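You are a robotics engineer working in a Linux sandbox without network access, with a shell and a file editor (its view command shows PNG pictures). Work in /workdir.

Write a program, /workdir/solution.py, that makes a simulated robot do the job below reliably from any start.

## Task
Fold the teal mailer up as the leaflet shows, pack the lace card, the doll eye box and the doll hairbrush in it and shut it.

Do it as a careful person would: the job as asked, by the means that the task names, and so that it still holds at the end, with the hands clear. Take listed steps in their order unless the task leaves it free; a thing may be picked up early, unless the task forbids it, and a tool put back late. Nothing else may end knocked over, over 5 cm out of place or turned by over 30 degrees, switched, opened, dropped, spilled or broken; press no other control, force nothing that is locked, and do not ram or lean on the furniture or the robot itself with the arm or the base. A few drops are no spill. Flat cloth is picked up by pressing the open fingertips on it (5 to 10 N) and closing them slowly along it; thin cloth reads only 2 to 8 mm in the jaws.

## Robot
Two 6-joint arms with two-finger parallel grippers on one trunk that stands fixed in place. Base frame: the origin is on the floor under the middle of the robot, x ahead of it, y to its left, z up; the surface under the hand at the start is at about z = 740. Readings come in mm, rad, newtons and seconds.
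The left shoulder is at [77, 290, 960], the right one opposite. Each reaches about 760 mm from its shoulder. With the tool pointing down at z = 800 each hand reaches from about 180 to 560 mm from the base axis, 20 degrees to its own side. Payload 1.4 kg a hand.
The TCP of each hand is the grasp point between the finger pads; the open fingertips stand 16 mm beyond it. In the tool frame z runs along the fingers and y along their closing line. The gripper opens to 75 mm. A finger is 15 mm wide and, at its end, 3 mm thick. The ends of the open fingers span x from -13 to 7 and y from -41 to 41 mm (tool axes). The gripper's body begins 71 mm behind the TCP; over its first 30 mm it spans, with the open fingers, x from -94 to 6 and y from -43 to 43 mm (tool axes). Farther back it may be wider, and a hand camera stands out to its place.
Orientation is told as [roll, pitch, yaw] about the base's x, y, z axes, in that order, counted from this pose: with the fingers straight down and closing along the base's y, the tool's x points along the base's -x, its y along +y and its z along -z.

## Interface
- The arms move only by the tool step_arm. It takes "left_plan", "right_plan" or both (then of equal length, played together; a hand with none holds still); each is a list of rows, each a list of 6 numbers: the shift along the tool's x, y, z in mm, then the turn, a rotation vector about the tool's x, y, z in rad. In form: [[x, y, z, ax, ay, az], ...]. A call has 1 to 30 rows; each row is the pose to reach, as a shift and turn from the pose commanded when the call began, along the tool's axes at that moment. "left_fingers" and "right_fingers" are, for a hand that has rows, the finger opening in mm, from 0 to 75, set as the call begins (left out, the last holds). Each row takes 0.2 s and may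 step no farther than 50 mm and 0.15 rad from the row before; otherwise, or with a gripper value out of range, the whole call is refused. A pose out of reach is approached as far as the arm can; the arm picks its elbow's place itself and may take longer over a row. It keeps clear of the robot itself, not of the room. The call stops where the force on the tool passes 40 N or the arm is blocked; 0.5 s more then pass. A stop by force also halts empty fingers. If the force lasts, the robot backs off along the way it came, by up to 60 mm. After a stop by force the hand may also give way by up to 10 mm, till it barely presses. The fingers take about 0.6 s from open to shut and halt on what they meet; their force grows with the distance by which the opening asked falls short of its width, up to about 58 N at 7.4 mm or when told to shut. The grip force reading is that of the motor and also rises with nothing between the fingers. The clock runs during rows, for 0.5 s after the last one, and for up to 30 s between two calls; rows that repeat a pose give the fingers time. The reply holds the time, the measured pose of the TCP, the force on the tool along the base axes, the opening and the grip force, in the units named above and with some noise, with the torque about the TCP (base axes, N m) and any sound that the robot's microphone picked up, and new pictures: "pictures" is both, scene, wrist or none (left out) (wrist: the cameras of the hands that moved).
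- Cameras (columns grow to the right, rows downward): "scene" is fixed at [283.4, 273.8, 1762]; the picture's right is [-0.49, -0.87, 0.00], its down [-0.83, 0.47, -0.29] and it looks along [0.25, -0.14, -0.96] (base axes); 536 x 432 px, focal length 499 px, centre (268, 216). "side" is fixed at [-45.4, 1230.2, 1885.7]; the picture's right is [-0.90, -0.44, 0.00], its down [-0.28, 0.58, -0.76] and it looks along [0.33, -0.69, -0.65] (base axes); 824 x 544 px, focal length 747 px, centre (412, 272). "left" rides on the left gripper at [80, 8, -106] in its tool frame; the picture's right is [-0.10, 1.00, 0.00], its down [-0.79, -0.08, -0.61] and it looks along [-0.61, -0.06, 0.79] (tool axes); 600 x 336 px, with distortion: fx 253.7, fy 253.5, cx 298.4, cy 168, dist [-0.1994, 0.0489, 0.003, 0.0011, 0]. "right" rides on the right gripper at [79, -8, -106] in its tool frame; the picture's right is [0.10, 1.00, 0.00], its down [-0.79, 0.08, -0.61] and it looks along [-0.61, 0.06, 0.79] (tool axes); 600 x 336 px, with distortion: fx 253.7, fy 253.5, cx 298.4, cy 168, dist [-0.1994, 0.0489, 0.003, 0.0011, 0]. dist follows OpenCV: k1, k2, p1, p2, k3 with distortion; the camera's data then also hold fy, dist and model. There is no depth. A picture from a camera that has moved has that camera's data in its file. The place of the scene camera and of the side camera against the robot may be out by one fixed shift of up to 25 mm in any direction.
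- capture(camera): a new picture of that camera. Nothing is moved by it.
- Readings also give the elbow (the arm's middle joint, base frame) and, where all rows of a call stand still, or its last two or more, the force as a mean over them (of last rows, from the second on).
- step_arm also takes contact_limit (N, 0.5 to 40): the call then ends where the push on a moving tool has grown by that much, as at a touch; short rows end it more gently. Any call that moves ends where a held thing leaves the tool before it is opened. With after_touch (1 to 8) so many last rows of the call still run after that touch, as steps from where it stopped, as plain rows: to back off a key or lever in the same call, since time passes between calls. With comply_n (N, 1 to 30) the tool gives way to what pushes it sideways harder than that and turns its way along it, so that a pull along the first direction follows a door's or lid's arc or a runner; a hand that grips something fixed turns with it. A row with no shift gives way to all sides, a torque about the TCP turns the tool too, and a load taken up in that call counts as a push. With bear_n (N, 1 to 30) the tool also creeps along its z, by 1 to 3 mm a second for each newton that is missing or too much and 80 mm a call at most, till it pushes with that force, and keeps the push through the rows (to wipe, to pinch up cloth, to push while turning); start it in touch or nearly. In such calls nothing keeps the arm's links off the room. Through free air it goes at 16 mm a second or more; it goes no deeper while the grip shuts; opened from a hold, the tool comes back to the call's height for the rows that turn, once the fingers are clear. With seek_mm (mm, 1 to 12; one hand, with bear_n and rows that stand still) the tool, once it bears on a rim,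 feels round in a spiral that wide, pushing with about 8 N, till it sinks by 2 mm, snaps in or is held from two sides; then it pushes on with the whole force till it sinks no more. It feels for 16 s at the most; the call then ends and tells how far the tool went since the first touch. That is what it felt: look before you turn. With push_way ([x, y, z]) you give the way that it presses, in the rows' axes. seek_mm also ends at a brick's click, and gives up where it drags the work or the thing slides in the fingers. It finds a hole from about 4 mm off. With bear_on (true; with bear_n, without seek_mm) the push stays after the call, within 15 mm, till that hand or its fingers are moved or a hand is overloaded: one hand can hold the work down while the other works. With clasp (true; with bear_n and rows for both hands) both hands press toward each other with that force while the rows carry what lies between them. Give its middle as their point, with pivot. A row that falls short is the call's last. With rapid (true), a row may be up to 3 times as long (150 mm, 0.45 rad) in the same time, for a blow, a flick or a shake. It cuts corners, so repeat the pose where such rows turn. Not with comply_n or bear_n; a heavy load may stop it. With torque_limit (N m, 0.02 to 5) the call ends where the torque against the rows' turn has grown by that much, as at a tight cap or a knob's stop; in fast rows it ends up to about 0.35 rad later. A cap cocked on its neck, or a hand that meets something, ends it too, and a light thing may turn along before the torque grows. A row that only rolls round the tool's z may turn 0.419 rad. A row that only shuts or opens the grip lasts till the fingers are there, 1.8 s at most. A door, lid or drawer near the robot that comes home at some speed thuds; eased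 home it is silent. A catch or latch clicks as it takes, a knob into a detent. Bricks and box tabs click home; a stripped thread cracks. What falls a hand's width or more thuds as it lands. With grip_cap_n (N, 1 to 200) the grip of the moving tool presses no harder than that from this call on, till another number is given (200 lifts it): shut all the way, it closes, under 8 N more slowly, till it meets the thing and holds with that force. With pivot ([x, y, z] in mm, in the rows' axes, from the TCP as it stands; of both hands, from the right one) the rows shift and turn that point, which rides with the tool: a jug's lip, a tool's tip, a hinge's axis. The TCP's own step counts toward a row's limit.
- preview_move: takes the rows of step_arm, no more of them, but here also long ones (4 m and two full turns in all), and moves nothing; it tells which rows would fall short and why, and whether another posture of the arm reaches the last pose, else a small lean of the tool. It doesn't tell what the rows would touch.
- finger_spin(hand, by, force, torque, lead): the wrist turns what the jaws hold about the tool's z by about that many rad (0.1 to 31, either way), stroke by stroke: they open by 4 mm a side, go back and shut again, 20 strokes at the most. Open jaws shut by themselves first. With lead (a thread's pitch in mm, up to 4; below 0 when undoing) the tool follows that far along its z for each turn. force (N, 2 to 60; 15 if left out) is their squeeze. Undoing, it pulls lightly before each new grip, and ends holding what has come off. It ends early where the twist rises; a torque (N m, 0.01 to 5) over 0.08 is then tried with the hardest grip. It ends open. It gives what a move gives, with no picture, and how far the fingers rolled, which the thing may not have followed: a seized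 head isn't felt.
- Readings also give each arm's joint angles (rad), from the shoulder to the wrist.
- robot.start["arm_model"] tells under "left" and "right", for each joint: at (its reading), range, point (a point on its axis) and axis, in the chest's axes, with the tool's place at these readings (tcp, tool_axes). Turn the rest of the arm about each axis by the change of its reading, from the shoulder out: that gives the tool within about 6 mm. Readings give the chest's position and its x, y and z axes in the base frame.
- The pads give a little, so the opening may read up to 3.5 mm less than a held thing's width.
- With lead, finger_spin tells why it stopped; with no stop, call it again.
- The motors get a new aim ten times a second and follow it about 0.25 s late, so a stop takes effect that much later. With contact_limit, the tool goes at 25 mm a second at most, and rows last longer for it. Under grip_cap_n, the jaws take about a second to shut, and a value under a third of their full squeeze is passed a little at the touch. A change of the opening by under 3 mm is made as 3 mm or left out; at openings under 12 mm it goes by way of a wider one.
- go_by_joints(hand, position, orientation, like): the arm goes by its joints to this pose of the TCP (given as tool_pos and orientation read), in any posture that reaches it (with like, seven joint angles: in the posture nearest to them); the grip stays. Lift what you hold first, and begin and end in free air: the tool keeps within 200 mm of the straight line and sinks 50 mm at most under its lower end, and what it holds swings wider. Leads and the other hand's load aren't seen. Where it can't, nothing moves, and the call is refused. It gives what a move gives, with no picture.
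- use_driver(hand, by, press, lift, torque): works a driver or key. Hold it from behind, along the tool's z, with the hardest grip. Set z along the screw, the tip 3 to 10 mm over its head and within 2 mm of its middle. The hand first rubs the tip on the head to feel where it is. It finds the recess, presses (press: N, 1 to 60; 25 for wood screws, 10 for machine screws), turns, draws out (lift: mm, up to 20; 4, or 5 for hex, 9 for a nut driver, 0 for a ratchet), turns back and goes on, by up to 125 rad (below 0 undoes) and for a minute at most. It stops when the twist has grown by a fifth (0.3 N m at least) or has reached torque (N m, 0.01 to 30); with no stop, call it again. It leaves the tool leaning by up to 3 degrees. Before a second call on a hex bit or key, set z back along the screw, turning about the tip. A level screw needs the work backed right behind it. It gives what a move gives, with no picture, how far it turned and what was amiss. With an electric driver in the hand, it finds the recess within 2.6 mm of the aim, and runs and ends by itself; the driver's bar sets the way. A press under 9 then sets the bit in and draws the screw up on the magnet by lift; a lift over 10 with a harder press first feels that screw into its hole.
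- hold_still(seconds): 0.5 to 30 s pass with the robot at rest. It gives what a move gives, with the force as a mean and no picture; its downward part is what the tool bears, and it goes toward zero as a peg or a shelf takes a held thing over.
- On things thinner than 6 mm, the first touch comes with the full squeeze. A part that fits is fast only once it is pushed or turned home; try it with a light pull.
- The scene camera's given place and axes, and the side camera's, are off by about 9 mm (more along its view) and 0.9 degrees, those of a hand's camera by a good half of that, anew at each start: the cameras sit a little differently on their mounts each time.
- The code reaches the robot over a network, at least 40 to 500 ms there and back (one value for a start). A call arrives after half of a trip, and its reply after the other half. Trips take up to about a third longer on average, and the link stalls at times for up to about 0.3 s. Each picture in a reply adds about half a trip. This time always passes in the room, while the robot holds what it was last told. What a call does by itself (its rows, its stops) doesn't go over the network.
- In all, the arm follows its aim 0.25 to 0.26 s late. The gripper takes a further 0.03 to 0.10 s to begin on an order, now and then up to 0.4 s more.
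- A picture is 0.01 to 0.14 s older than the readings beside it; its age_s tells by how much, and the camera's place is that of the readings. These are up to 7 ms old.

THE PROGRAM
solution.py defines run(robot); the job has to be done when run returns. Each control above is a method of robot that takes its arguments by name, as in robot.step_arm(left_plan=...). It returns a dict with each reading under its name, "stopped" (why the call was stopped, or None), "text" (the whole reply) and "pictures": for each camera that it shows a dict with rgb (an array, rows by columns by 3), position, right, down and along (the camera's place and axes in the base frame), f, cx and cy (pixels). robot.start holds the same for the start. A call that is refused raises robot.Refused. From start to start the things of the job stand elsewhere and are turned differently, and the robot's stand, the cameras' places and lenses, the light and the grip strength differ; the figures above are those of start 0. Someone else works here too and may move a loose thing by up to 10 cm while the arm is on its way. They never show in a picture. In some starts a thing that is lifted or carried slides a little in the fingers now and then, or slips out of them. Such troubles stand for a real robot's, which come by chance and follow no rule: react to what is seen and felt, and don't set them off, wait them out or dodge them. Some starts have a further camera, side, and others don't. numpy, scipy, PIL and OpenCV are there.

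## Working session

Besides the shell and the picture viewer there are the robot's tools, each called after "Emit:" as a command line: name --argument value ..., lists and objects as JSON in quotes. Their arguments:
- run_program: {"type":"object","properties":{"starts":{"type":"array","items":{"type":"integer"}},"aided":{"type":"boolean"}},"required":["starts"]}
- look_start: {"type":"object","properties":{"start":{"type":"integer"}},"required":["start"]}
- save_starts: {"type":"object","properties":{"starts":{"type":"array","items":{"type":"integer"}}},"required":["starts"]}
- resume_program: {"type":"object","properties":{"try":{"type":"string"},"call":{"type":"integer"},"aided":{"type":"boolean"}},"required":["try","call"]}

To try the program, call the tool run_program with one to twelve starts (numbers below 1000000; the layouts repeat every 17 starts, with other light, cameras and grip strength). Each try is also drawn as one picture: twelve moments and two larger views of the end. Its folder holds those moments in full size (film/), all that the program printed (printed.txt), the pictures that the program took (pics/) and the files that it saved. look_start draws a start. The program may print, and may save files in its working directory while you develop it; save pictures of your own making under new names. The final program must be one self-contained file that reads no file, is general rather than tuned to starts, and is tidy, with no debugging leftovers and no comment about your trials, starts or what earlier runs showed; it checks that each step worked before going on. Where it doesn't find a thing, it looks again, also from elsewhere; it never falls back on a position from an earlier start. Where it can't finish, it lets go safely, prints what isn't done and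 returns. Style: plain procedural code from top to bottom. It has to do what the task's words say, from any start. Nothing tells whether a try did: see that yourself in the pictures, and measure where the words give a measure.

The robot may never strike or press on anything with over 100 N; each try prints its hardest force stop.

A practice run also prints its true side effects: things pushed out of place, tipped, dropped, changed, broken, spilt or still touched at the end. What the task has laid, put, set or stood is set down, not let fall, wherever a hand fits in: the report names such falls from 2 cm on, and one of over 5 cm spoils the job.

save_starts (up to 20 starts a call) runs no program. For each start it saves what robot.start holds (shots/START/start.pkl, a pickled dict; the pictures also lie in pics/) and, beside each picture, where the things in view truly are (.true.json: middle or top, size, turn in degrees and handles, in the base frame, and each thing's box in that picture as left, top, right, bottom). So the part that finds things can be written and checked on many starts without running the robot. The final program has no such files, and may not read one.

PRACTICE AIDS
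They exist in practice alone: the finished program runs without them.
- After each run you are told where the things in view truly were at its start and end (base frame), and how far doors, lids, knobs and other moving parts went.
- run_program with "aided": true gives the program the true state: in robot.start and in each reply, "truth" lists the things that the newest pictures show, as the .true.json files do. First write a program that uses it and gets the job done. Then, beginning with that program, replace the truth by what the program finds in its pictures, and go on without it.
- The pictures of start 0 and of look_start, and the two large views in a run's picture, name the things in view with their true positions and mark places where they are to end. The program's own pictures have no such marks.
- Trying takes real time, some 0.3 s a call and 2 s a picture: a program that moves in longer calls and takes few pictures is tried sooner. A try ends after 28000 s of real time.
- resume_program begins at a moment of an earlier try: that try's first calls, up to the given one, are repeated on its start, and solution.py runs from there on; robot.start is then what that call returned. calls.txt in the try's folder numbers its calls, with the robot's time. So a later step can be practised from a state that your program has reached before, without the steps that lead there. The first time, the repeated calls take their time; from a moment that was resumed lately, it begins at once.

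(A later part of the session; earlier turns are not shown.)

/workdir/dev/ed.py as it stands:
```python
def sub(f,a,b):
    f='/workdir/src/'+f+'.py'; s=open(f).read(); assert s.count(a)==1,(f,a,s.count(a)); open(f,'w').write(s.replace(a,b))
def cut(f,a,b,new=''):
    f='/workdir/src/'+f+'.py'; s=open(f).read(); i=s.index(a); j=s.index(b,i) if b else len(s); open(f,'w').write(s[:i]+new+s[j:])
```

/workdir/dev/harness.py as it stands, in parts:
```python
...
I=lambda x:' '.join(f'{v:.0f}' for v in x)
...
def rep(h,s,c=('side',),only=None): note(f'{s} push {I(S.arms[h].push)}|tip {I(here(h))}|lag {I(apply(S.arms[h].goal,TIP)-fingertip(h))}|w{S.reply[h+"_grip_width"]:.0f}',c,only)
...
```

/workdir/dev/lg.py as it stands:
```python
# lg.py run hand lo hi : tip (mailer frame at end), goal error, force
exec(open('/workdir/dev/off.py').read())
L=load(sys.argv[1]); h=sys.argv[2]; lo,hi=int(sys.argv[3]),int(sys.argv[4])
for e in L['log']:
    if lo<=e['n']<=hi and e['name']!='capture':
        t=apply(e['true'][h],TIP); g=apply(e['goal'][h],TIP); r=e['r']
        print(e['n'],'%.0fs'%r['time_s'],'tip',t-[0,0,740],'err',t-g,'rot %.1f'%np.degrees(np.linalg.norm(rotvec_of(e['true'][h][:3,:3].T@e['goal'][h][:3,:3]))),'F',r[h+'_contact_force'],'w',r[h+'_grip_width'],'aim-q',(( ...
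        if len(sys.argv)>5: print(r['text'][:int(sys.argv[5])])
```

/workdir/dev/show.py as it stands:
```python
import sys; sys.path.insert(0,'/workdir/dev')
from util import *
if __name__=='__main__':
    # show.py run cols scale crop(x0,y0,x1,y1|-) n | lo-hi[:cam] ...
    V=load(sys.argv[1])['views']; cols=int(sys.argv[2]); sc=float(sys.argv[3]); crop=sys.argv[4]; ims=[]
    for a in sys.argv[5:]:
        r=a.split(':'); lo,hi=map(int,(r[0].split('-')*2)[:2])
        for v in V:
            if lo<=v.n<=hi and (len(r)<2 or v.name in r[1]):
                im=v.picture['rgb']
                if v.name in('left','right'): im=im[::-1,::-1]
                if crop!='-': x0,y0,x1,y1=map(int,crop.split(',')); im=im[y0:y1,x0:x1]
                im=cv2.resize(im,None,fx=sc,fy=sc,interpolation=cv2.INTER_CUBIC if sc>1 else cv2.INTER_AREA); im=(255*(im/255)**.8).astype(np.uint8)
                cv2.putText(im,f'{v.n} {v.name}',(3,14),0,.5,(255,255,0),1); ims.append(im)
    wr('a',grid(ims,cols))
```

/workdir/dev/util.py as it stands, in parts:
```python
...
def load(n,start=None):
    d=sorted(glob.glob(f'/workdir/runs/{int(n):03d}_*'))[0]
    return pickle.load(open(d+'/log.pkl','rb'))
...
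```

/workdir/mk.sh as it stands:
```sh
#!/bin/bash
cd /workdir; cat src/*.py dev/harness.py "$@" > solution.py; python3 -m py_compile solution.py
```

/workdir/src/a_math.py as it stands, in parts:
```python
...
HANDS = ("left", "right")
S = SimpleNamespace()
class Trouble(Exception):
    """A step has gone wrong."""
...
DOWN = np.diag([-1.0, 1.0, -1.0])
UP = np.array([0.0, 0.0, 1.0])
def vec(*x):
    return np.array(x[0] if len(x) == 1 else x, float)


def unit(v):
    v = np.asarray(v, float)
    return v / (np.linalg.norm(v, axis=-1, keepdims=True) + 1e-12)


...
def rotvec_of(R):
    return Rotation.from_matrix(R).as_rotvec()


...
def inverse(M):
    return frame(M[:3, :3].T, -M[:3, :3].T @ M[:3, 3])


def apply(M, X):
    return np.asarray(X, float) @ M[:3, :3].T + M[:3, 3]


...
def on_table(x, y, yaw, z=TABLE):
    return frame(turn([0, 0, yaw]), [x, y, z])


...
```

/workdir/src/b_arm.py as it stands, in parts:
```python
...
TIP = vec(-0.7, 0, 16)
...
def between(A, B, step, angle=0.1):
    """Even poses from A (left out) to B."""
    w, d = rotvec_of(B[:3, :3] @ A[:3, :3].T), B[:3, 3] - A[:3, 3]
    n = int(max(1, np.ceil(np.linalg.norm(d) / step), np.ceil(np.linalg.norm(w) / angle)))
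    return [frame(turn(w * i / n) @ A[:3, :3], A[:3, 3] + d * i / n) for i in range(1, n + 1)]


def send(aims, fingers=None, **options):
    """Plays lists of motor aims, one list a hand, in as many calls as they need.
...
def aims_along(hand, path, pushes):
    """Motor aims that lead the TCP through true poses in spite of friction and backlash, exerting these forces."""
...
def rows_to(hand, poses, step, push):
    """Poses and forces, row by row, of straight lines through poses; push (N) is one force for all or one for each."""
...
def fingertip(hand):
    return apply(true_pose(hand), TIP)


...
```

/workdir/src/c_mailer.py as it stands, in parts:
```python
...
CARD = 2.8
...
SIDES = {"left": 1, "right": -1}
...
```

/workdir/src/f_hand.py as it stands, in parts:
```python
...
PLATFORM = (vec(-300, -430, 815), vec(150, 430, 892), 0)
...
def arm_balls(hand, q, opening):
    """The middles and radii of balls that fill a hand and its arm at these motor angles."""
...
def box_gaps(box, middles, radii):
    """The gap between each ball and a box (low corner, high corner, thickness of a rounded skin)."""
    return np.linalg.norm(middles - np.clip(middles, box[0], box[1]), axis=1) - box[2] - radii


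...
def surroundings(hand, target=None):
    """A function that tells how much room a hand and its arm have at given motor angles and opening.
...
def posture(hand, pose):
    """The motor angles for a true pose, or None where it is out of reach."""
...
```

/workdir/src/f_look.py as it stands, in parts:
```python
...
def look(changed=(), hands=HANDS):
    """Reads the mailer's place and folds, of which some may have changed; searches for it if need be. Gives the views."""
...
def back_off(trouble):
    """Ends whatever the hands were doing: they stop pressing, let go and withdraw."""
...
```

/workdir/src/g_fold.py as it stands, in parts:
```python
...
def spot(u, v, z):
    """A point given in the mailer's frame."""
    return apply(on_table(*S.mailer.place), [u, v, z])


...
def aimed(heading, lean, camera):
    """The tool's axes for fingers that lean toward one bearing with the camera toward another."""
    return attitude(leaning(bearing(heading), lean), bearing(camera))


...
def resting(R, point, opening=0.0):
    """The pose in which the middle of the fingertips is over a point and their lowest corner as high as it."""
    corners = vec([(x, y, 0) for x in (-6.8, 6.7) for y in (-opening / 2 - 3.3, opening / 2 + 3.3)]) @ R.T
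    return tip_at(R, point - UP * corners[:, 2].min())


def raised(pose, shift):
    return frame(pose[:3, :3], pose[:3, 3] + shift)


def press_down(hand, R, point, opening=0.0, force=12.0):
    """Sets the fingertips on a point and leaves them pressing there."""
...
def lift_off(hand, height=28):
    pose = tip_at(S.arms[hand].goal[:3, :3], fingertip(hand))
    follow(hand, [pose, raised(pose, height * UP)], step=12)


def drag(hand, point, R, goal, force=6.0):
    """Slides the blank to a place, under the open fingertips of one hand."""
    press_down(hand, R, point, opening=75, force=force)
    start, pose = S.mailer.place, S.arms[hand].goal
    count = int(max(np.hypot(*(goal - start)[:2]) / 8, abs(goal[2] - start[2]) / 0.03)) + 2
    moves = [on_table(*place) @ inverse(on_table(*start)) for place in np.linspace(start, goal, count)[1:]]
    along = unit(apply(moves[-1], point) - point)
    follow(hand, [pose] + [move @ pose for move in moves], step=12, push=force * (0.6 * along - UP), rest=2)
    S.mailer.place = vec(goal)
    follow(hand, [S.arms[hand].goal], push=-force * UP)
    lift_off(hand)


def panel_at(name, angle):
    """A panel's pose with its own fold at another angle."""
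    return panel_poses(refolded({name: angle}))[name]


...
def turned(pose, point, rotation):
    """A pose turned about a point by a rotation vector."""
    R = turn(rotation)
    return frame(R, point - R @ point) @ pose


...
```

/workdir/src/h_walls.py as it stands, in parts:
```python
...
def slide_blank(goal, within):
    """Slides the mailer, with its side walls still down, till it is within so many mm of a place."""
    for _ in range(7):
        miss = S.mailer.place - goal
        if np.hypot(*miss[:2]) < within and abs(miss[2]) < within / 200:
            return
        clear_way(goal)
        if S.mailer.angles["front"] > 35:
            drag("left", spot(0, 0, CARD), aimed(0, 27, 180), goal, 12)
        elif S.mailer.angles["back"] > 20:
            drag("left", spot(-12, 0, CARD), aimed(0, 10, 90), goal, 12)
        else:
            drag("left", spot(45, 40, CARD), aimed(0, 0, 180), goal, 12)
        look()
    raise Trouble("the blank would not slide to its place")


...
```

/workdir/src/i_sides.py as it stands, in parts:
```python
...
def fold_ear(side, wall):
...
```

Emit:
run_program --starts '[14]' --aided true

```text
start 14: the program ran to its end; ended at 1046 s after 605 calls; force stops 0; side effects: none; picture: runs/061_start14/film.png
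truly, at the start (base frame, mm): teal mailer middle [334.0, 241.0, 741.0], turned -64.0 degrees; lace card middle [502.0, -90.0, 748.0], turned -128.0 degrees; teal mailer inside top [338.0, 243.0, 743.0], turned -64.0 degrees; doll eye box middle [297.0, -42.0, 748.0], turned 153.0 degrees; doll hairbrush middle [609.0, 21.0, 748.0], turned -164.0 degrees; pinned hair strip middle [285.0, -496.0, 756.0], turned 0.0 degrees; pinned hair strip middle [341.0, -496.0, 756.0], turned 0.0 degrees; teal mailer front wall middle [247.0, 198.0, 741.0], turned to 0.0 degrees (shut 90.0, open 0.0); pinned hair strip middle [397.0, -496.0, 756.0], turned 0.0 degrees; teal mailer back wall middle [422.0, 285.0, 741.0], turned to -0.0 degrees (shut 90.0, open 0.0); teal mailer right outer wall middle [394.0, 120.0, 741.0], turned to -0.0 degrees (shut 90.0, open 0.0); teal mailer right front ear middle [302.0, 89.0, 741.0], turned to -0.0 degrees (shut 90.0, open 0.0); teal mailer left outer wall middle [275.0, 363.0, 741.0], turned to 0.0 degrees (shut 90.0, open 0.0); teal mailer left front ear middle [193.0, 309.0, 741.0], turned to -0.0 degrees (shut 90.0, open 0.0); pinned hair strip middle [453.0, -496.0, 756.0], turned 0.0 degrees; teal mailer right back ear middle [475.0, 174.0, 741.0], turned to 0.0 degrees (shut 90.0, open 0.0)
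truly, at the end (base frame, mm): teal mailer middle [338.0, 107.0, 741.0], turned -82.0 degrees; lace card middle [503.0, -346.0, 748.0], turned 140.0 degrees; teal mailer inside top [342.0, 108.0, 743.0], turned -82.0 degrees; doll eye box middle [250.0, -98.0, 748.0], turned 64.0 degrees; doll hairbrush middle [624.0, -70.0, 748.0], turned -157.0 degrees; teal mailer left lid wing middle [394.0, 227.0, 875.0], turned to 27.3 degrees (shut 90.0, open 0.0); teal mailer right lid wing middle [436.0, 5.0, 873.0], turned to 0.2 degrees (shut 90.0, open 0.0); teal mailer tuck flap middle [435.0, 120.0, 964.0], turned to 0.1 degrees (shut 90.0, open 0.0); teal mailer lid middle [421.0, 118.0, 873.0], turned to 0.9 degrees (shut 90.0, open 0.0); teal mailer left back ear middle [392.0, 238.0, 776.0], turned to -6.0 degrees (shut 90.0, open 0.0); teal mailer left inner wall middle [310.0, 317.0, 755.0], turned to 21.9 degrees (shut 90.0, open 0.0); teal mailer right back ear middle [424.0, -5.0, 776.0], turned to -6.0 degrees (shut 90.0, open 0.0); teal mailer right front ear middle [260.0, -27.0, 751.0], turned to -0.0 degrees (shut 90.0, open 0.0); teal mailer right inner wall middle [366.0, -103.0, 752.0], turned to 17.9 degrees (shut 90.0, open 0.0); teal mailer left wall top middle [315.0, 281.0, 742.0], turned to -0.5 degrees (shut 90.0, open 0.0); teal mailer right outer wall middle [356.0, -27.0, 742.0], turned to 0.1 degrees (shut 90.0, open 0.0)
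truly, parts that move: teal mailer front wall turns from 90 (shut) to 0 (open) degrees: 0 at the start, 0 to 41.1 on the way, 16.3 at the end; teal mailer back wall turns from 90 (shut) to 0 (open) degrees: -0 at the start, -0.1 to 145.1 on the way, 80 at the end; teal mailer right outer wall turns from 90 (shut) to 0 (open) degrees: -0 at the start, -0.1 to 0.1 on the way, 0.1 at the end; teal mailer right front ear turns from 90 (shut) to 0 (open) degrees: -0 at the start, -0 to -0 on the way, -0 at the end; teal mailer left outer wall turns from 90 (shut) to 0 (open) degrees: 0 at the start, -0.1 to 0.2 on the way, 0 at the end; teal mailer left front ear turns from 90 (shut) to 0 (open) degrees: -0 at the start, -0 to -0 on the way, 0 at the end; teal mailer right back ear turns from 90 (shut) to 0 (open) degrees: 0 at the start, -6 to 0.2 on the way, -6 at the end; teal mailer left inner wall turns from 90 (shut) to 0 (open) degrees: 0 at the start, 0 to 50.9 on the way, 21.9 at the end
139 -41) card:s74(-4 -6 -3)  box:l53(229 -18 41)  box:r31(452 162 32)  box:s45(174 -289 2) rush:l90(-5 -11 -3) rush:r46(8 6 -12) rush:s91(-4 -7 -1)  box:r76(-3 -4 -1)
  pick[128] c0.6 p40 t180 w14 rush:r89(-0 -6 -1) rush:r88(-1 -5 -1)
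clear_way t228 (334 237 26) off 3 -8 -0 s95  ck 141
  find card:l64(-5 -6 -1) card:r27(171 144 -52) card:s74(-4 -5 -1)  box:l55(213 -93 37)  box:r32(452 160 28)  box:s45(174 -289 2) rush:l87(-5 -9 -2) rush:r20(-424 225 -115) rush:s92(-5 -7 -2)  box:r75(-3 -5 -1)
slide_bla t276 (376 142 22) off 1 -9 -1 s20,99  ck 160
  pick[171] c1.8 p29 t0 w45 card:r75(-4 -5 -1) card:r73(-4 -4 -1)
clear_way t320 (376 143 22) off 2 -8 -1 s99  ck 185
  find card:l59(-7 -4 4) card:r23(-296 309 36) card:s73(-8 -4 -3)  box:l54(6 -6 14)  box:r19(-16 6 34)  box:s81(-5 -3 -2) rush:l89(-6 -7 -2) rush:r26(-423 191 -119) rush:s92(-5 -7 -2)
slide_bla t349 (384 110 23) off 1 -8 -1 s18,98  ck 199
slide_bla t376 (383 101 22) off 1 -9 -1 s19,99  ck 213
slide_bla t402 (382 96 21) off 1 -9 -1 s19,99  ck 227
slide_bla t429 (381 102 21) off 2 -8 -0 s18,99  ck 241
slide_bla t455 (380 99 21) off 1 -8 -0 s21,99  ck 255
slide_bla t481 (381 100 20) off 2 -8 -1 s17,98  ck 269
  at 269 ['crease', 'slide_blank'] Trying again: the blank would not slide to its place
fold t487 (381 100 20) off 1 -8 -1 s97 Rinner=0/0 ck 276
slide_bla t513 (376 96 21) off 2 -9 -1 s20,99  ck 290
slide_bla t540 (381 98 21) off 1 -9 -0 s20,99  ck 304
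slide_bla t566 (380 102 20) off 1 -9 -1 s19,99  ck 318
slide_bla t592 (381 98 20) off 1 -8 -1 s17,99  ck 332
slide_bla t618 (379 103 19) off 2 -8 -1 s21,99  ck 346
slide_bla t644 (380 98 18) off 1 -9 -1 s21,99  ck 360
slide_bla t670 (376 105 17) off 2 -9 -1 s32,99  ck 374
  at 374 ['crease', 'slide_blank'] Trying again: the blank would not slide to its place
fold t676 (376 104 17) off 1 -10 -1 s98 Rinner=0/0 ck 381
slide_bla t702 (380 102 17) off 2 -9 -1 s38,99  ck 395
slide_bla t728 (364 100 14) off 2 -8 -1 s99  ck 409
slide_bla t753 (378 107 9) off 1 -8 -1 s99  ck 423
slide_bla t777 (352 108 4) off 2 -8 -1 s99  ck 437
slide_bla t801 (373 110 3) off 1 -9 -0 s99  ck 451
slide_bla t824 (357 111 2) off 2 -8 -1 s99  ck 465
fold t857 (356 111 2) off 1 -9 -0 s100 Rinner=20/18 ck 484
fold t885 (356 111 2) off 2 -9 -0 s99 front=16 ck 504
fold t916 (356 111 2) off 1 -8 -0 s99 Linner=23/22 ck 522
fold t948 (357 111 2) off 1 -8 -1 s100 Lwing=28 ck 542
fold t1043 (336 103 7) off 1 -8 -1 s93 back=80/80 LBear=-0/-6 RBear=-1/-6 ck 605
real 503 cpu 58 sim 1045.7
```

```bash
cd /workdir; head -c 1500 runs/061_start14/printed.txt; echo; python3 dev/lg.py 61 left 147 156 | cut -c1-170;  python3 dev/lg.py 61 left 214 222 | cut -c1-170; python3 - <<'E'
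exec(open('/workdir/dev/off.py').read())
for e in load(61)['log']:
    if (147<=e['n']<=154 or 214<=e['n']<=222) and e['name']!='capture':
        print(e['n'],np.degrees(rotvec_of(e['true']['left'][:3,:3]@DOWN)),np.degrees(rotvec_of(e['goal']['left'][:3,:3]@DOWN)))
E
```

```text
  find card:s77(-5 -5 -1) card:r79(-4 -6 -1) card:r69(-2 -6 -1)  box:s77(-4 -4 -1)  box:r24(179 -77 80)  box:r52(224 -30 79) rush:s92(-4 -7 -1) rush:r29(-117 -158 -51) rush:r90(-2 -5 -1)
ready 24 station 421 -211 ck 87
  pick[99] c0.0 p22 t0 w40  box:r81(-3 -5 1)  box:r77(-4 -5 -1)
clear_way t177 (334 237 26) off 3 -8 -0 s95  ck 112
  find card:l64(-6 -9 -1) card:r33(172 139 -41) card:s74(-4 -6 -3)  box:l53(229 -18 41)  box:r31(452 162 32)  box:s45(174 -289 2) rush:l90(-5 -11 -3) rush:r46(8 6 -12) rush:s91(-4 -7 -1)  box:r76(-3 -4 -1)
  pick[128] c0.6 p40 t180 w14 rush:r89(-0 -6 -1) rush:r88(-1 -5 -1)
clear_way t228 (334 237 26) off 3 -8 -0 s95  ck 141
  find card:l64(-5 -6 -1) card:r27(171 144 -52) card:s74(-4 -5 -1)  box:l55(213 -93 37)  box:r32(452 160 28)  box:s45(174 -289 2) rush:l87(-5 -9 -2) rush:r20(-424 225 -115) rush:s92(-5 -7 -2)  box:r75(-3 -5 -1)
slide_bla t276 (376 142 22) off 1 -9 -1 s20,99  ck 160
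  pick[171] c1.8 p29 t0 w45 card:r75(-4 -5 -1) card:r73(-4 -4 -1)
clear_way t320 (376 143 22) off 2 -8 -1 s99  ck 185
  find card:l59(-7 -4 4) card:r23(-296 309 36) card:s73(-8 -4 -3)  box:l54(6 -6 14)  box:r19(-16 6 34)  box:s81(-5 -3 -2) rush:l89(-6 -7 -2) rush:r26(-423 191 -119) rush:s92(-5 -7 -2)
slide_bla t349 (384 110 23) off 1 -8 -1 s18,98  ck 199
slide_bla t376 (383 101 22) off 1 -9 -1 s19,99  ck 213
slide_bla t402 (382 96 21) off 1 -9 -1 s19,99  ck 227
slide_bla t429 (381 102 21) off 2 -8 -0 s18,99  ck 241
slide_bla t455 (380 99 21) off 1 -8 -0 s21,99  ck 25
148 249s tip [354.4 293.    7.1] err [-2.9  0.1 -1.7] rot 0.5 F [-0.7, -1.6, 1.4] w 75.0 aim-q [-5 12  4 -5  6 -3] 
149 252s tip [354.8 293.1   1. ] err [-2.4  0.2 -1.8] rot 0.6 F [-1.3, 0.1, 14.2] w 75.0 aim-q [ -2  51  26 -57  11   5] 
150 256s tip [408.9 147.2   1.1] err [-0.1 -5.8 -1.7] rot 0.9 F [-4.8, 6.3, 12.2] w 75.0 aim-q [  22   53  -12 -146  -85    5] 
151 258s tip [408.5 149.8   1.5] err [-0.5 -3.2 -1.3] rot 0.3 F [-0.9, -2.4, 7.2] w 74.8 aim-q [-10  36  12 -32  20 -17] 
152 260s tip [410.4 150.8  30.6] err [1.8 1.  1.1] rot 0.2 F [0.3, -0.8, -1.4] w 75.0 aim-q [  1 -14  -6   7   6  -3] 
153 265s tip [323.6 273.1 230.6] err [-0.4  0.1  0.6] rot 0.4 F [2.8, -0.5, 1.4] w 0.0 aim-q [ -5 -17  16   2  -9  -4] 
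154 272s tip [323.3 273.3 230.4] err [-0.7  0.3  0.4] rot 0.3 F [2.1, -1.0, 1.0] w 0.0 aim-q [ -3 -16  14   3  -8  -5] 
155 275s tip [323.1 273.4 230.4] err [-0.9  0.4  0.4] rot 0.3 F [1.8, -1.2, 1.0] w 0.0 aim-q [ -3 -16  14   3  -8  -4] 
156 276s tip [323.1 273.4 230.4] err [-0.9  0.4  0.4] rot 0.3 F [1.8, -0.6, 0.4] w 0.0 aim-q [ -3 -16  14   3  -8  -4] 
214 383s tip [412.  155.6  30.4] err [ 2.9  0.2 -0.4] rot 0.3 F [-3.4, 1.6, 0.6] w 75.0 aim-q [  8   6   2 -13   8   7] 
216 384s tip [407.4 155.5   7.8] err [-1.8  0.1 -1. ] rot 0.3 F [0.0, 0.1, 2.3] w 75.0 aim-q [ 3 14  6 -8  6  2] 
217 387s tip [407.1 155.4   0.4] err [-2.1  0.  -2.4] rot 0.6 F [-1.0, 1.5, 14.0] w 75.0 aim-q [ -1  63  33 -48  28   1] 
218 391s tip [394.6 145.    1.1] err [-14.4  -8.   -1.7] rot 3.3 F [-1.9, 5.4, 12.7] w 75.0 aim-q [  22   50    6 -127  -79   -5] 
219 393s tip [394.8 147.9   1.2] err [-14.2  -5.1  -1.6] rot 2.7 F [1.7, -5.2, 10.9] w 74.5 aim-q [-17  34  25 -85  42 -26] 
220 395s tip [395.6 147.4  29.2] err [ 0.8 -0.5  0.1] rot 0.6 F [-0.1, -0.8, -2.1] w 75.0 aim-q [  3 -15 -10  11   7  -3] 
221 400s tip [323.2 273.  229.6] err [-0.8 -0.  -0.4] rot 0.1 F [3.5, -0.4, 1.1] w 0.0 aim-q [ -4 -13   8   8  -7  -8] 
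222 401s tip [323.1 273.  229.6] err [-0.9 -0.  -0.4] rot 0.1 F [2.3, -0.7, 0.3] w 0.0 aim-q [ -5 -13   8   8  -7  -8] 
148 [ 0.1  0.3 25.2] [ 0.   0.  25.5]
149 [-0.   0.4 26. ] [ 0.   0.  25.5]
150 [-0.7 -0.2  0.5] [0. 0. 0.]
151 [-0.2 -0.1  0.2] [0. 0. 0.]
152 [-0.1 -0.2 -0.1] [0. 0. 0.]
153 [  -9.8   -6.4 -109.9] [  -9.6   -6.7 -109.7]
154 [  -9.8   -6.5 -109.8] [  -9.6   -6.7 -109.7]
214 [-0.1 -0.  22.6] [ 0.   0.  22.4]
216 [ 0.1  0.2 22.5] [ 0.   0.  22.4]
217 [ 0.1  0.3 21.8] [ 0.   0.  22.4]
218 [-0.7  3.1  0.9] [0. 0. 0.]
219 [-0.4  2.6  0.4] [0. 0. 0.]
220 [-0.1 -0.1  0.6] [0. 0. 0.]
221 [  -9.7   -6.6 -109.7] [  -9.6   -6.7 -109.7]
222 [  -9.7   -6.6 -109.7] [  -9.6   -6.7 -109.7]
```

```bash
cd /workdir; cat > dev/x.py <<'E'
RESUME=(61,199)
def drag2(holds,goal,force,opening,step=8):
    for hand,(point,R) in holds.items(): press_down(hand,R,point,opening,force)
    start=S.mailer.place; count=10
    moves=[on_table(*p)@inverse(on_table(*start)) for p in np.linspace(start,goal,count)]
    aims={}; t0={h:fingertip(h) for h in holds}
    for hand,(point,R) in holds.items():
        pose=S.arms[hand].goal; shifts=[apply(m,point)-point for m in moves]
        pushes=[force*(0.4*unit(d)-UP) for d in np.gradient(shifts,axis=0)]
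        aims[hand]=aims_along(hand,*rows_to(hand,[raised(pose,d) for d in shifts]+[raised(pose,shifts[-1])],step,pushes+[-force*UP]))
    send(aims); S.mailer.place=vec(goal)
    print('   tips',*[f"{I(fingertip(h)-t0[h])} of {I(apply(moves[-1],holds[h][0])-holds[h][0])};" for h in holds])
    for hand in holds: lift_off(hand)
    look(); M=on_table(*S.mailer.place)@inverse(on_table(*start)); print('   points',*[I(apply(M,holds[h][0])-holds[h][0])+';' for h in holds])
def main():
    for lean,cam,op,force,goal in ((0,180,0,10,(379,130,0)),(27,180,0,10,(385,150,-.3)),(0,180,75,10,(390,130,.1)),(27,180,0,5,(385,150,-.2)),(0,180,0,5,(385,130,.1))):
        print(lean,cam,op,force,goal)
        try: drag2({h:(spot(0,140*s,CARD),aimed(0,lean,cam if op==0 else 90*s)) for h,s in SIDES.items()},vec(goal),force,op)
        except Trouble as t: back_off(t); look()
E
./mk.sh dev/x.py
```

```text
(no output)
```

Emit:
resume_program --try "061_start14" --call 199 --aided true

```text
start 14: the program ran to its end; ended at 519 s after 93 calls; force stops 0; side effects: none; picture: runs/062_start14/film.png
truly, at the start (base frame, mm): teal mailer middle [334.0, 241.0, 741.0], turned -64.0 degrees; lace card middle [502.0, -90.0, 748.0], turned -128.0 degrees; teal mailer inside top [338.0, 243.0, 743.0], turned -64.0 degrees; doll eye box middle [297.0, -42.0, 748.0], turned 153.0 degrees; doll hairbrush middle [609.0, 21.0, 748.0], turned -164.0 degrees; pinned hair strip middle [285.0, -496.0, 756.0], turned 0.0 degrees; pinned hair strip middle [341.0, -496.0, 756.0], turned 0.0 degrees; teal mailer front wall middle [247.0, 198.0, 741.0], turned to 0.0 degrees (shut 90.0, open 0.0); pinned hair strip middle [397.0, -496.0, 756.0], turned 0.0 degrees; teal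 mailer back wall middle [422.0, 285.0, 741.0], turned to -0.0 degrees (shut 90.0, open 0.0); teal mailer right outer wall middle [394.0, 120.0, 741.0], turned to -0.0 degrees (shut 90.0, open 0.0); teal mailer right front ear middle [302.0, 89.0, 741.0], turned to -0.0 degrees (shut 90.0, open 0.0); teal mailer left outer wall middle [275.0, 363.0, 741.0], turned to 0.0 degrees (shut 90.0, open 0.0); teal mailer left front ear middle [193.0, 309.0, 741.0], turned to -0.0 degrees (shut 90.0, open 0.0); pinned hair strip middle [453.0, -496.0, 756.0], turned 0.0 degrees; teal mailer right back ear middle [475.0, 174.0, 741.0], turned to 0.0 degrees (shut 90.0, open 0.0)
truly, at the end (base frame, mm): teal mailer middle [384.0, 138.0, 742.0], turned -88.0 degrees; lace card middle [503.0, -346.0, 748.0], turned 140.0 degrees; teal mailer inside top [388.0, 139.0, 743.0], turned -88.0 degrees; doll eye box middle [250.0, -98.0, 748.0], turned 64.0 degrees; doll hairbrush middle [624.0, -70.0, 748.0], turned -157.0 degrees; teal mailer right wall top middle [391.0, -36.0, 742.0], turned to 0.6 degrees (shut 90.0, open 0.0); teal mailer right outer wall middle [390.0, 4.0, 741.0], turned to -0.0 degrees (shut 90.0, open 0.0); teal mailer right inner wall middle [393.0, -75.0, 742.0], turned to -0.0 degrees (shut 90.0, open 0.0); teal mailer right front ear middle [293.0, 12.0, 742.0], turned to 0.1 degrees (shut 90.0, open 0.0); teal mailer left front ear middle [282.0, 257.0, 742.0], turned to 0.1 degrees (shut 90.0, open 0.0); teal mailer left wall top middle [377.0, 313.0, 742.0], turned to 0.6 degrees (shut 90.0, open 0.0); teal mailer left outer wall middle [379.0, 273.0, 741.0], turned to 0.0 degrees (shut 90.0, open 0.0); teal mailer left inner wall middle [375.0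, 352.0, 742.0], turned to 0.0 degrees (shut 90.0, open 0.0); teal mailer right back ear middle [486.0, 20.0, 742.0], turned to 0.1 degrees (shut 90.0, open 0.0); pinned hair strip middle [341.0, -208.0, 756.0], turned -180.0 degrees; pinned hair strip middle [397.0, -208.0, 756.0], turned -180.0 degrees
truly, parts that move: teal mailer front wall turns from 90 (shut) to 0 (open) degrees: 0 at the start, 0 to 0.1 on the way, 0.1 at the end; teal mailer back wall turns from 90 (shut) to 0 (open) degrees: -0 at the start, -0 to -0 on the way, -0 at the end; teal mailer right outer wall turns from 90 (shut) to 0 (open) degrees: -0 at the start, -0 to 0.1 on the way, -0 at the end; teal mailer right front ear turns from 90 (shut) to 0 (open) degrees: -0 at the start, -0 to 0.1 on the way, 0.1 at the end; teal mailer left outer wall turns from 90 (shut) to 0 (open) degrees: 0 at the start, 0 to 0.2 on the way, 0 at the end; teal mailer left front ear turns from 90 (shut) to 0 (open) degrees: -0 at the start, -0 to 0.1 on the way, 0.1 at the end; teal mailer right back ear turns from 90 (shut) to 0 (open) degrees: 0 at the start, 0 to 0.1 on the way, 0.1 at the end; teal mailer left inner wall turns from 90 (shut) to 0 (open) degrees: 0 at the start, 0 to 0 on the way, 0 at the end
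0 180 0 10 (379, 130, 0)
   tips 39 27 -0 of 51 31 0; -47 9 1 of -60 9 0;
drag2 t384 (378 125 10) off 2 -8 -1 s99  ck 217
   points 25 24 0; -36 6 0;
27 180 0 10 (385, 150, -0.3)
  REACH 226 right  an: row 12 (row 12: the arm would meet the robot's body; short by 8.0 mm and 0.017 rad)
  at 227 ['drag2', 'send'] Trying again: the right arm was held back
main t422 (375 133 -1) off 1 -9 -1 s99  ck 238
0 180 75 10 (390, 130, 0.1)
   tips -0 -8 -0 of -1 -4 0; 18 -2 2 of 31 -3 0;
drag2 t452 (382 130 2) off 2 -9 -1 s98  ck 256
   points 0 -4 0; 15 -3 0;
27 180 0 5 (385, 150, -0.2)
   tips 35 17 5 of 36 17 0; -28 17 1 of -31 23 0;
drag2 t484 (368 144 -2) off 2 -9 -1 s99  ck 274
   points -4 14 0; -24 14 0;
0 180 0 5 (385, 130, 0.1)
   tips -3 -21 0 of -1 -15 0; 29 -12 0 of 36 -13 0;
drag2 t517 (383 134 2) off 2 -8 -0 s98  ck 292
   points 6 -10 0; 24 -10 0;
real 92 cpu 5 sim 518.9
```

```bash
cd /workdir; python3 - <<'E'
exec(open('/workdir/dev/ed.py').read())
cut('g_fold','def drag(','def panel_at','''def drag_path(hand, goal):
    """Poses in which a hand's fingertips slide the blank to a place by its own outer wall, or None where it has no room.

    They go a little beyond the place, as they slip on the card.
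    """
    s, room = SIDES[hand], surroundings(hand)
    points = vec([apply(on_table(*place), (0, 145 * s, CARD)) for place in np.linspace(S.mailer.place, goal, 8)])
    shift = points[-1] - points[0]
    points += np.outer(np.linspace(0, 1, 8), unit(shift)) * min(0.45 * np.linalg.norm(shift), 10)
    for camera in (90 * s, -90 * s, 130, -130, 180):
        path = [resting(aimed(0, 0, camera), point) for point in points]
        postures = [posture(hand, pose) for pose in (raised(path[0], 8 * UP), raised(path[0], 30 * UP), raised(path[-1], 30 * UP))]
        if all(q is not None for q in postures) and room(postures[0], 0) > 4:
            if min(box_gaps(PLATFORM, *arm_balls(hand, q, 0))[:-3].min() for q in postures) > 45:
                return path
    return None


def drag(goal, force=6.0):
    """Slides the blank toward a place under the fingertips of both hands; with one hand alone, it is not turned."""
    paths = {hand: drag_path(hand, goal) for hand in HANDS}
    if None in paths.values():
        goal = vec(*goal[:2], S.mailer.place[2])
        paths = {hand: drag_path(hand, goal) for hand in HANDS}
    paths, aims = {hand: path for hand, path in paths.items() if path}, {}
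    if not paths:
        raise Trouble("neither hand gets at the blank")
    for hand, path in paths.items():
        press_down(hand, path[0][:3, :3], apply(path[0], TIP), force=force)
    step = max(np.linalg.norm(path[1] - path[0]) for path in paths.values())
    for hand, path in paths.items():
        rows = [pose for A, B in zip(path, path[1:]) for pose in between(A, B, np.linalg.norm(B - A) / np.ceil(step / 7) + 1e-3)]
        pushes = [force * (0.45 * unit(path[-1][:3, 3] - path[0][:3, 3]) - UP)] * (len(rows) + 5)
        aims[hand] = aims_along(hand, rows[:1] * 2 + rows + rows[-1:] * 3, pushes)
    send(aims)
    S.mailer.place = S.mailer.place + 0.8 * (goal - S.mailer.place)
    for hand in paths:
        lift_off(hand)


''')
cut('h_walls','        if S.mailer.angles["front"] > 35:','        look()','        drag(goal)\n')
E
cat > dev/x.py <<'E'
RESUME=(61,141)
STOP[0]=lambda: S.mailer.angles['right outer']>60
E
./mk.sh dev/x.py
```

```text
(no output)
```

Emit:
resume_program --try "061_start14" --call 141 --aided true

```text
start 14: the program ran to its end; ended at 1062 s after 501 calls; force stops 0; side effects: none; picture: runs/063_start14/film.png
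truly, at the start (base frame, mm): teal mailer middle [334.0, 241.0, 741.0], turned -64.0 degrees; lace card middle [502.0, -90.0, 748.0], turned -128.0 degrees; teal mailer inside top [338.0, 243.0, 743.0], turned -64.0 degrees; doll eye box middle [297.0, -42.0, 748.0], turned 153.0 degrees; doll hairbrush middle [609.0, 21.0, 748.0], turned -164.0 degrees; pinned hair strip middle [285.0, -496.0, 756.0], turned 0.0 degrees; pinned hair strip middle [341.0, -496.0, 756.0], turned 0.0 degrees; teal mailer front wall middle [247.0, 198.0, 741.0], turned to 0.0 degrees (shut 90.0, open 0.0); pinned hair strip middle [397.0, -496.0, 756.0], turned 0.0 degrees; teal mailer back wall middle [422.0, 285.0, 741.0], turned to -0.0 degrees (shut 90.0, open 0.0); teal mailer right outer wall middle [394.0, 120.0, 741.0], turned to -0.0 degrees (shut 90.0, open 0.0); teal mailer right front ear middle [302.0, 89.0, 741.0], turned to -0.0 degrees (shut 90.0, open 0.0); teal mailer left outer wall middle [275.0, 363.0, 741.0], turned to 0.0 degrees (shut 90.0, open 0.0); teal mailer left front ear middle [193.0, 309.0, 741.0], turned to -0.0 degrees (shut 90.0, open 0.0); pinned hair strip middle [453.0, -496.0, 756.0], turned 0.0 degrees; teal mailer right back ear middle [475.0, 174.0, 741.0], turned to 0.0 degrees (shut 90.0, open 0.0)
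truly, at the end (base frame, mm): teal mailer middle [412.0, 140.0, 741.0], turned -72.0 degrees; lace card middle [504.0, -346.0, 748.0], turned 140.0 degrees; teal mailer inside top [416.0, 141.0, 743.0], turned -72.0 degrees; doll eye box middle [250.0, -98.0, 748.0], turned 64.0 degrees; doll hairbrush middle [624.0, -70.0, 748.0], turned -157.0 degrees; teal mailer left lid wing middle [471.0, 276.0, 870.0], turned to 25.9 degrees (shut 90.0, open 0.0); teal mailer right front ear middle [385.0, 2.0, 776.0], turned to 5.8 degrees (shut 90.0, open 0.0); teal mailer left front ear middle [307.0, 235.0, 775.0], turned to -1.1 degrees (shut 90.0, open 0.0); teal mailer tuck flap middle [548.0, 184.0, 952.0], turned to 0.1 degrees (shut 90.0, open 0.0); teal mailer lid middle [516.0, 174.0, 866.0], turned to -0.4 degrees (shut 90.0, open 0.0); teal mailer left back ear middle [447.0, 280.0, 773.0], turned to -5.8 degrees (shut 90.0, open 0.0); teal mailer left inner wall middle [346.0, 341.0, 755.0], turned to 21.1 degrees (shut 90.0, open 0.0); teal mailer left wall top middle [358.0, 306.0, 742.0], turned to 0.2 degrees (shut 90.0, open 0.0); teal mailer left outer wall middle [370.0, 268.0, 741.0], turned to 0.0 degrees (shut 90.0, open 0.0); teal mailer right lid wing middle [551.0, 65.0, 866.0], turned to 0.0 degrees (shut 90.0, open 0.0); teal mailer front wall middle [345.0, 118.0, 777.0], turned to 75.7 degrees (shut 90.0, open 0.0)
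truly, parts that move: teal mailer front wall turns from 90 (shut) to 0 (open) degrees: 0 at the start, 0 to 142.9 on the way, 75.7 at the end; teal mailer back wall turns from 90 (shut) to 0 (open) degrees: -0 at the start, -0.1 to 145.1 on the way, 69 at the end; teal mailer right outer wall turns from 90 (shut) to 0 (open) degrees: -0 at the start, -0.1 to 3.4 on the way, 0 at the end; teal mailer right front ear turns from 90 (shut) to 0 (open) degrees: -0 at the start, -16 to 19.1 on the way, 5.8 at the end; teal mailer left outer wall turns from 90 (shut) to 0 (open) degrees: 0 at the start, -0.1 to 0.3 on the way, 0 at the end; teal mailer left front ear turns from 90 (shut) to 0 (open) degrees: -0 at the start, -16 to 2.9 on the way, -1.1 at the end; teal mailer right back ear turns from 90 (shut) to 0 (open) degrees: 0 at the start, -6 to 0.1 on the way, -5.8 at the end; teal mailer left inner wall turns from 90 (shut) to 0 (open) degrees: 0 at the start, 0 to 50.3 on the way, 21.1 at the end
slide_bla t271 (365 122 4) off 2 -9 -0 s100  ck 161
slide_bla t298 (364 109 -0) off 2 -8 -0 s99  ck 179
fold t330 (364 110 -1) off 2 -8 -1 s99 Rinner=18/17 ck 199
fold t358 (365 110 -1) off 2 -8 -1 s100 front=17 ck 219
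fold t392 (365 109 -1) off 1 -9 -1 s100 Linner=22/22 ck 239
fold t424 (365 109 -0) off 1 -8 -0 s99 Lwing=28 ck 258
fold t518 (344 102 4) off 1 -8 -1 s93 back=80/80 LBear=-0/-6 RBear=-1/-6 ck 321
slide_bla t539 (378 114 11) off 2 -9 -0 s96 LBear=-0/-6 RBear=-1/-6 ck 334
  pick[342] c1.5 p29 t-15 w46 card:r69(-4 -4 1) card:r70(-5 -4 1)
clear_way t577 (367 116 7) off 1 -7 -1 s96 LBear=-1/-6 ck 354
  find card:l37(-276 19 43) card:r43(-259 -6 65) card:s33(50 236 10)  box:l46(12 -11 29)  box:r60(-11 -5 -76)  box:s83(-5 -3 -2) rush:l47(-128 206 -87) rush:r28(-136 83 -109) rush:s90(-5 -7 -2) card:r82(-3 -6 -1)
slide_bla t632 (392 114 2) off 1 -8 -1 s99  ck 377
fold t690 (402 110 1) off 2 -9 -1 s90 front=77/76 ck 415
slide_bla t718 (384 117 0) off 1 -8 -1 s97  ck 433
fold t759 (405 136 18) off 1 -9 -0 s90 RFear=6/6 ck 460
  find card:r54(-2 -4 -1) card:r54(-2 -4 -1) card:r68(-3 -6 -1)
  pick[475] c0.0 p29 t0 w44 card:r55(-3 -5 -3)
clear_way t818 (401 137 17) off 1 -9 -0 s87  ck 489
  find card:l58(-8 -3 2) card:r44(-232 239 10) card:s74(-8 -4 1)  box:l47(271 -264 34)  box:r80(-2 -1 0)  box:s83(-5 -3 -2) rush:l56(-291 -106 -34) rush:r29(-65 131 -95) rush:s88(-4 -7 1)
slide_bla t850 (389 114 0) off 1 -9 -1 s96  ck 507
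fold t891 (411 132 17) off 1 -9 -1 s89 RFear=6/6 ck 534
slide_bla t921 (397 112 0) off 1 -9 -1 s96  ck 552
fold t962 (419 130 18) off 1 -10 -0 s89 RFear=6/6 ck 579
slide_bla t992 (399 115 3) off 2 -8 -0 s90  ck 597
slide_bla t1019 (388 115 0) off 1 -9 -1 s96  ck 615
fold t1060 (410 134 17) off 1 -10 -1 s89 RFear=6/6 ck 642
TROUBLE the mailer's right front ear would not fold
real 438 cpu 33 sim 1062.3
```

```bash
cd /workdir; cat >> dev/harness.py <<'E'
_guide=guide; WATCH=dict(every=0,cams=('scene',),only=None,n=0)
def guide(hand,poses,axes,pushes,most,step=8,fingers=None):
    if not WATCH['every']: return _guide(hand,poses,axes,pushes,most,step,fingers)
    c=len(poses)
    for pose,R,push in zip(poses,np.broadcast_to(axes,(c,3,3)),np.broadcast_to(pushes,(c,3))):
        _guide(hand,[pose],R,push,most,step,fingers); WATCH['n']+=1
        if (WATCH['n']-1)%WATCH['every']==0: rep(hand,hand[0],WATCH['cams'],WATCH['only'])
E
cat > dev/x.py <<'E'
RESUME=(63,433)
def main():
    WATCH.update(every=1,cams=('scene','side'),only=('front','back')); fold_ear('right','front')
E
./mk.sh dev/x.py; grep -h "ear \[" runs/034_start5/printed.txt | cut -c1-200 | head -0; grep "right front ear" runs/034_start5/printed.txt | cut -c1-220
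```

```text
right front ear push [ 0.8 -0.   0.3] x [-0.4 -0.9  0.3] tip [ -54.4 -133.9   11.8] lag [6.7 0.5 4.5] [296] [379.0, 94.0, 741.0] 1 t0 back=78 front=82 LBear=-7 RBear=-7 RFear=18 Rinner=16 F [ 0  1 16] [-4 -1  2]
right front ear push [-1.3  0.   0. ] x [-0.2  0.3 -1.3] tip [-50.2 -55.3  16.2] lag [ 2.3  0.  -0. ] [306] [379.0, 94.0, 741.0] 1 t0 back=78 front=72 LBear=-7 RBear=-7 RFear=163 Rinner=16 F [-1  2 16] [-2 -3  1]
```

Emit:
resume_program --try "063_start14" --call 433 --aided true

```text
start 14: the program ran to its end; ended at 753 s after 44 calls; force stops 0; side effects: mailer right front ear is still touched; picture: runs/064_start14/film.png
truly, at the start (base frame, mm): teal mailer middle [334.0, 241.0, 741.0], turned -64.0 degrees; lace card middle [502.0, -90.0, 748.0], turned -128.0 degrees; teal mailer inside top [338.0, 243.0, 743.0], turned -64.0 degrees; doll eye box middle [297.0, -42.0, 748.0], turned 153.0 degrees; doll hairbrush middle [609.0, 21.0, 748.0], turned -164.0 degrees; pinned hair strip middle [285.0, -496.0, 756.0], turned 0.0 degrees; pinned hair strip middle [341.0, -496.0, 756.0], turned 0.0 degrees; teal mailer front wall middle [247.0, 198.0, 741.0], turned to 0.0 degrees (shut 90.0, open 0.0); pinned hair strip middle [397.0, -496.0, 756.0], turned 0.0 degrees; teal mailer back wall middle [422.0, 285.0, 741.0], turned to -0.0 degrees (shut 90.0, open 0.0); teal mailer right outer wall middle [394.0, 120.0, 741.0], turned to -0.0 degrees (shut 90.0, open 0.0); teal mailer right front ear middle [302.0, 89.0, 741.0], turned to -0.0 degrees (shut 90.0, open 0.0); teal mailer left outer wall middle [275.0, 363.0, 741.0], turned to 0.0 degrees (shut 90.0, open 0.0); teal mailer left front ear middle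 [193.0, 309.0, 741.0], turned to -0.0 degrees (shut 90.0, open 0.0); pinned hair strip middle [453.0, -496.0, 756.0], turned 0.0 degrees; teal mailer right back ear middle [475.0, 174.0, 741.0], turned to 0.0 degrees (shut 90.0, open 0.0)
truly, at the end (base frame, mm): teal mailer middle [404.0, 141.0, 741.0], turned -73.0 degrees; lace card middle [529.0, -103.0, 748.0], turned -91.0 degrees; teal mailer inside top [408.0, 142.0, 743.0], turned -73.0 degrees; doll eye box middle [250.0, -98.0, 748.0], turned 64.0 degrees; doll hairbrush middle [624.0, -70.0, 748.0], turned -157.0 degrees; teal mailer right front ear middle [381.0, 5.0, 777.0], turned to 2.8 degrees (shut 90.0, open 0.0); teal mailer front wall middle [344.0, 122.0, 778.0], turned to 87.1 degrees (shut 90.0, open 0.0); teal mailer right outer wall middle [444.0, 12.0, 741.0], turned to 0.0 degrees (shut 90.0, open 0.0); teal mailer left front ear middle [307.0, 239.0, 777.0], turned to -0.8 degrees (shut 90.0, open 0.0); teal mailer back wall middle [474.0, 162.0, 776.0], turned to 70.8 degrees (shut 90.0, open 0.0); teal mailer right wall top middle [456.0, -26.0, 742.0], turned to 0.4 degrees (shut 90.0, open 0.0); teal mailer left outer wall middle [364.0, 270.0, 742.0], turned to 0.0 degrees (shut 90.0, open 0.0); teal mailer right inner wall middle [467.0, -62.0, 753.0], turned to 18.0 degrees (shut 90.0, open 0.0); teal mailer left back ear middle [440.0, 280.0, 774.0], turned to -5.9 degrees (shut 90.0, open 0.0); teal mailer left wall top middle [352.0, 308.0, 742.0], turned to 0.1 degrees (shut 90.0, open 0.0); teal mailer lid middle [504.0, 172.0, 867.0], turned to 0.2 degrees (shut 90.0, open 0.0)
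truly, parts that move: teal mailer front wall turns from 90 (shut) to 0 (open) degrees: 0 at the start, 0 to 142.9 on the way, 87.1 at the end; teal mailer back wall turns from 90 (shut) to 0 (open) degrees: -0 at the start, -0.1 to 145.1 on the way, 70.8 at the end; teal mailer right outer wall turns from 90 (shut) to 0 (open) degrees: -0 at the start, -0.1 to 3.4 on the way, 0 at the end; teal mailer right front ear turns from 90 (shut) to 0 (open) degrees: -0 at the start, -16 to 14.3 on the way, 2.8 at the end; teal mailer left outer wall turns from 90 (shut) to 0 (open) degrees: 0 at the start, -0.1 to 0.3 on the way, 0 at the end; teal mailer left front ear turns from 90 (shut) to 0 (open) degrees: -0 at the start, -16 to 2.9 on the way, -0.8 at the end; teal mailer right back ear turns from 90 (shut) to 0 (open) degrees: 0 at the start, -17.9 to 0.1 on the way, -5.9 at the end; teal mailer left wall top turns from 90 (shut) to 0 (open) degrees: 0 at the start, -0.6 to 3.8 on the way, 0.1 at the end
  r push 1 -0 0|tip -78 -132 12|lag 3 -4 -1|w0 [442] 386 121 741 y1 t0 back=72 front=100 LBear=-6 RBear=-6 RFear=6
  r push 1 -0 0|tip -76 -134 12|lag 9 -2 0|w0 [445] 386 121 741 y1 t0 back=72 front=100 LBear=-6 RBear=-6 RFear=10
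  r push 2 -0 0|tip -62 -135 15|lag 4 -1 -0|w0 [448] 390 123 741 y4 t0 back=71 front=100 LBear=-6 RBear=-6 RFear=11
  r push 2 0 0|tip -55 -134 16|lag 6 1 0|w0 [451] 391 125 741 y6 t0 back=71 front=100 LBear=-6 RBear=-6 RFear=12
  r push 2 1 0|tip -40 -129 19|lag 2 3 1|w0 [454] 396 128 741 y9 t0 back=71 front=98 LBear=-6 RBear=-6 RFear=13
  r push 2 2 -0|tip -31 -122 21|lag 2 6 1|w0 [457] 399 131 741 y12 t0 back=71 front=98 LBear=-6 RBear=-6 RFear=14
  r push 1 3 -1|tip -31 -105 23|lag 8 5 0|w0 [460] 401 134 741 y14 t0 back=71 front=97 LBear=-6 RBear=-6 RFear=7
  r push -0 4 -1|tip -37 -98 24|lag 13 13 -1|w0 [463] 402 136 741 y15 t0 back=71 front=97 LBear=-6 RBear=-6 RFear=3
  r push -1 4 -1|tip -40 -94 25|lag 11 21 -4|w0 [466] 402 139 741 y16 t0 back=71 front=98 LBear=-6 RBear=-6 RFear=3
  r push -3 3 -2|tip -45 -92 26|lag 9 28 -6|w0 [469] 402 139 741 y16 t0 back=71 front=98 LBear=-6 RBear=-6 RFear=3
  r push -4 3 -2|tip -78 -59 14|lag 35 1 4|w0 [472] 402 140 741 y16 t0 back=71 front=96 LBear=-6 RFear=2
  r push -1 1 -1|tip -73 -54 14|lag 25 -1 3|w0 [475] 402 140 741 y16 t0 back=71 front=98 LBear=-6 RFear=2
real 36 cpu 1 sim 753.4
```

```bash
cd /workdir; ls runs/034_start5 | head; grep -n -A22 "^def fold_ear" runs/034_start5/solution.py 2>/dev/null | cut -c1-200; grep -n -B1 -A3 "EAR_" runs/034_start5/solution.py | head -20; python3 dev/show.py 64 3 1.6 300,180,560,380 441-445:side 456-457:side
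```

```text
calls.txt
ck_ears.pkl
ck_rears.pkl
film
film.png
log.pkl
pics
printed.txt
solution.py
1132:def fold_ear(side, wall):
1133-    s, name = SIDES[side], f"{side} {wall} ear"
1134-    point = (73.5 if wall == "back" else -73.5, s * 136.5, -4)
1135-
1136-    def attitude_at(angle):
1137-        return slanted(*[np.interp(angle, (10, 85, 165), column) for column in (EAR_SLANTS[wall] * (1, s, s)).T])
1138-
1139-    def pose_at(angle):
1140-        return tip_at(attitude_at(angle), apply(panel_at(name, angle), point) + UP * np.interp(angle, (-45, -10), (8, 0)))
1141-
1142-    travel(side, raised(pose_at(-50), 22 * UP), 0)
1143-    follow(side, [pose_at(-40), pose_at(-22)], step=8)
1144-    angles = (-8, 4, 16, 30, 48, 68, 90, 110, 128, 144, 156, 165)
1145-    sweep(side, name, point, attitude_at, angles[:4], [(0, 0, np.interp(a, (0, 100, 165), (0.6, 1, 2.4))) for a in angles[:4]], (1, 1, 2.5))
1146-    rep(side,name,('scene','side'))
1147-    sweep(side, name, point, attitude_at, angles[4:], [(0, 0, np.interp(a, (0, 100, 165), (0.6, 1, 2.4))) for a in angles[4:]], (1, 1, 2.5))
1148-    rep(side,name,('scene','side'))
1149-    follow(side, [pose_at(a) for a in (150, 130, 110, 90, 70)], step=12)
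1150-    S.mailer.angles[name] = 88
1151-# ---- development harness (not part of the final program)
1152-import pickle, os, time, json
1153-np.set_printoptions(precision=1, suppress=True, linewidth=200)
1154-LOG=[]; NCALL=[0]; TRUTH={}
1128-
1129:EAR_SLANTS = {"front": vec([(25, -44, 88), (32, -46, 135), (-12, -36, 97)]), "back": vec([(-14, -52, 178), (10, -44, 214), (35, -42, 248)])}
1130-
1131-
1132-def fold_ear(side, wall):
--
1136-    def attitude_at(angle):
1137:        return slanted(*[np.interp(angle, (10, 85, 165), column) for column in (EAR_SLANTS[wall] * (1, s, s)).T])
1138-
1139-    def pose_at(angle):
1140-        return tip_at(attitude_at(angle), apply(panel_at(name, angle), point) + UP * np.interp(angle, (-45, -10), (8, 0)))
```

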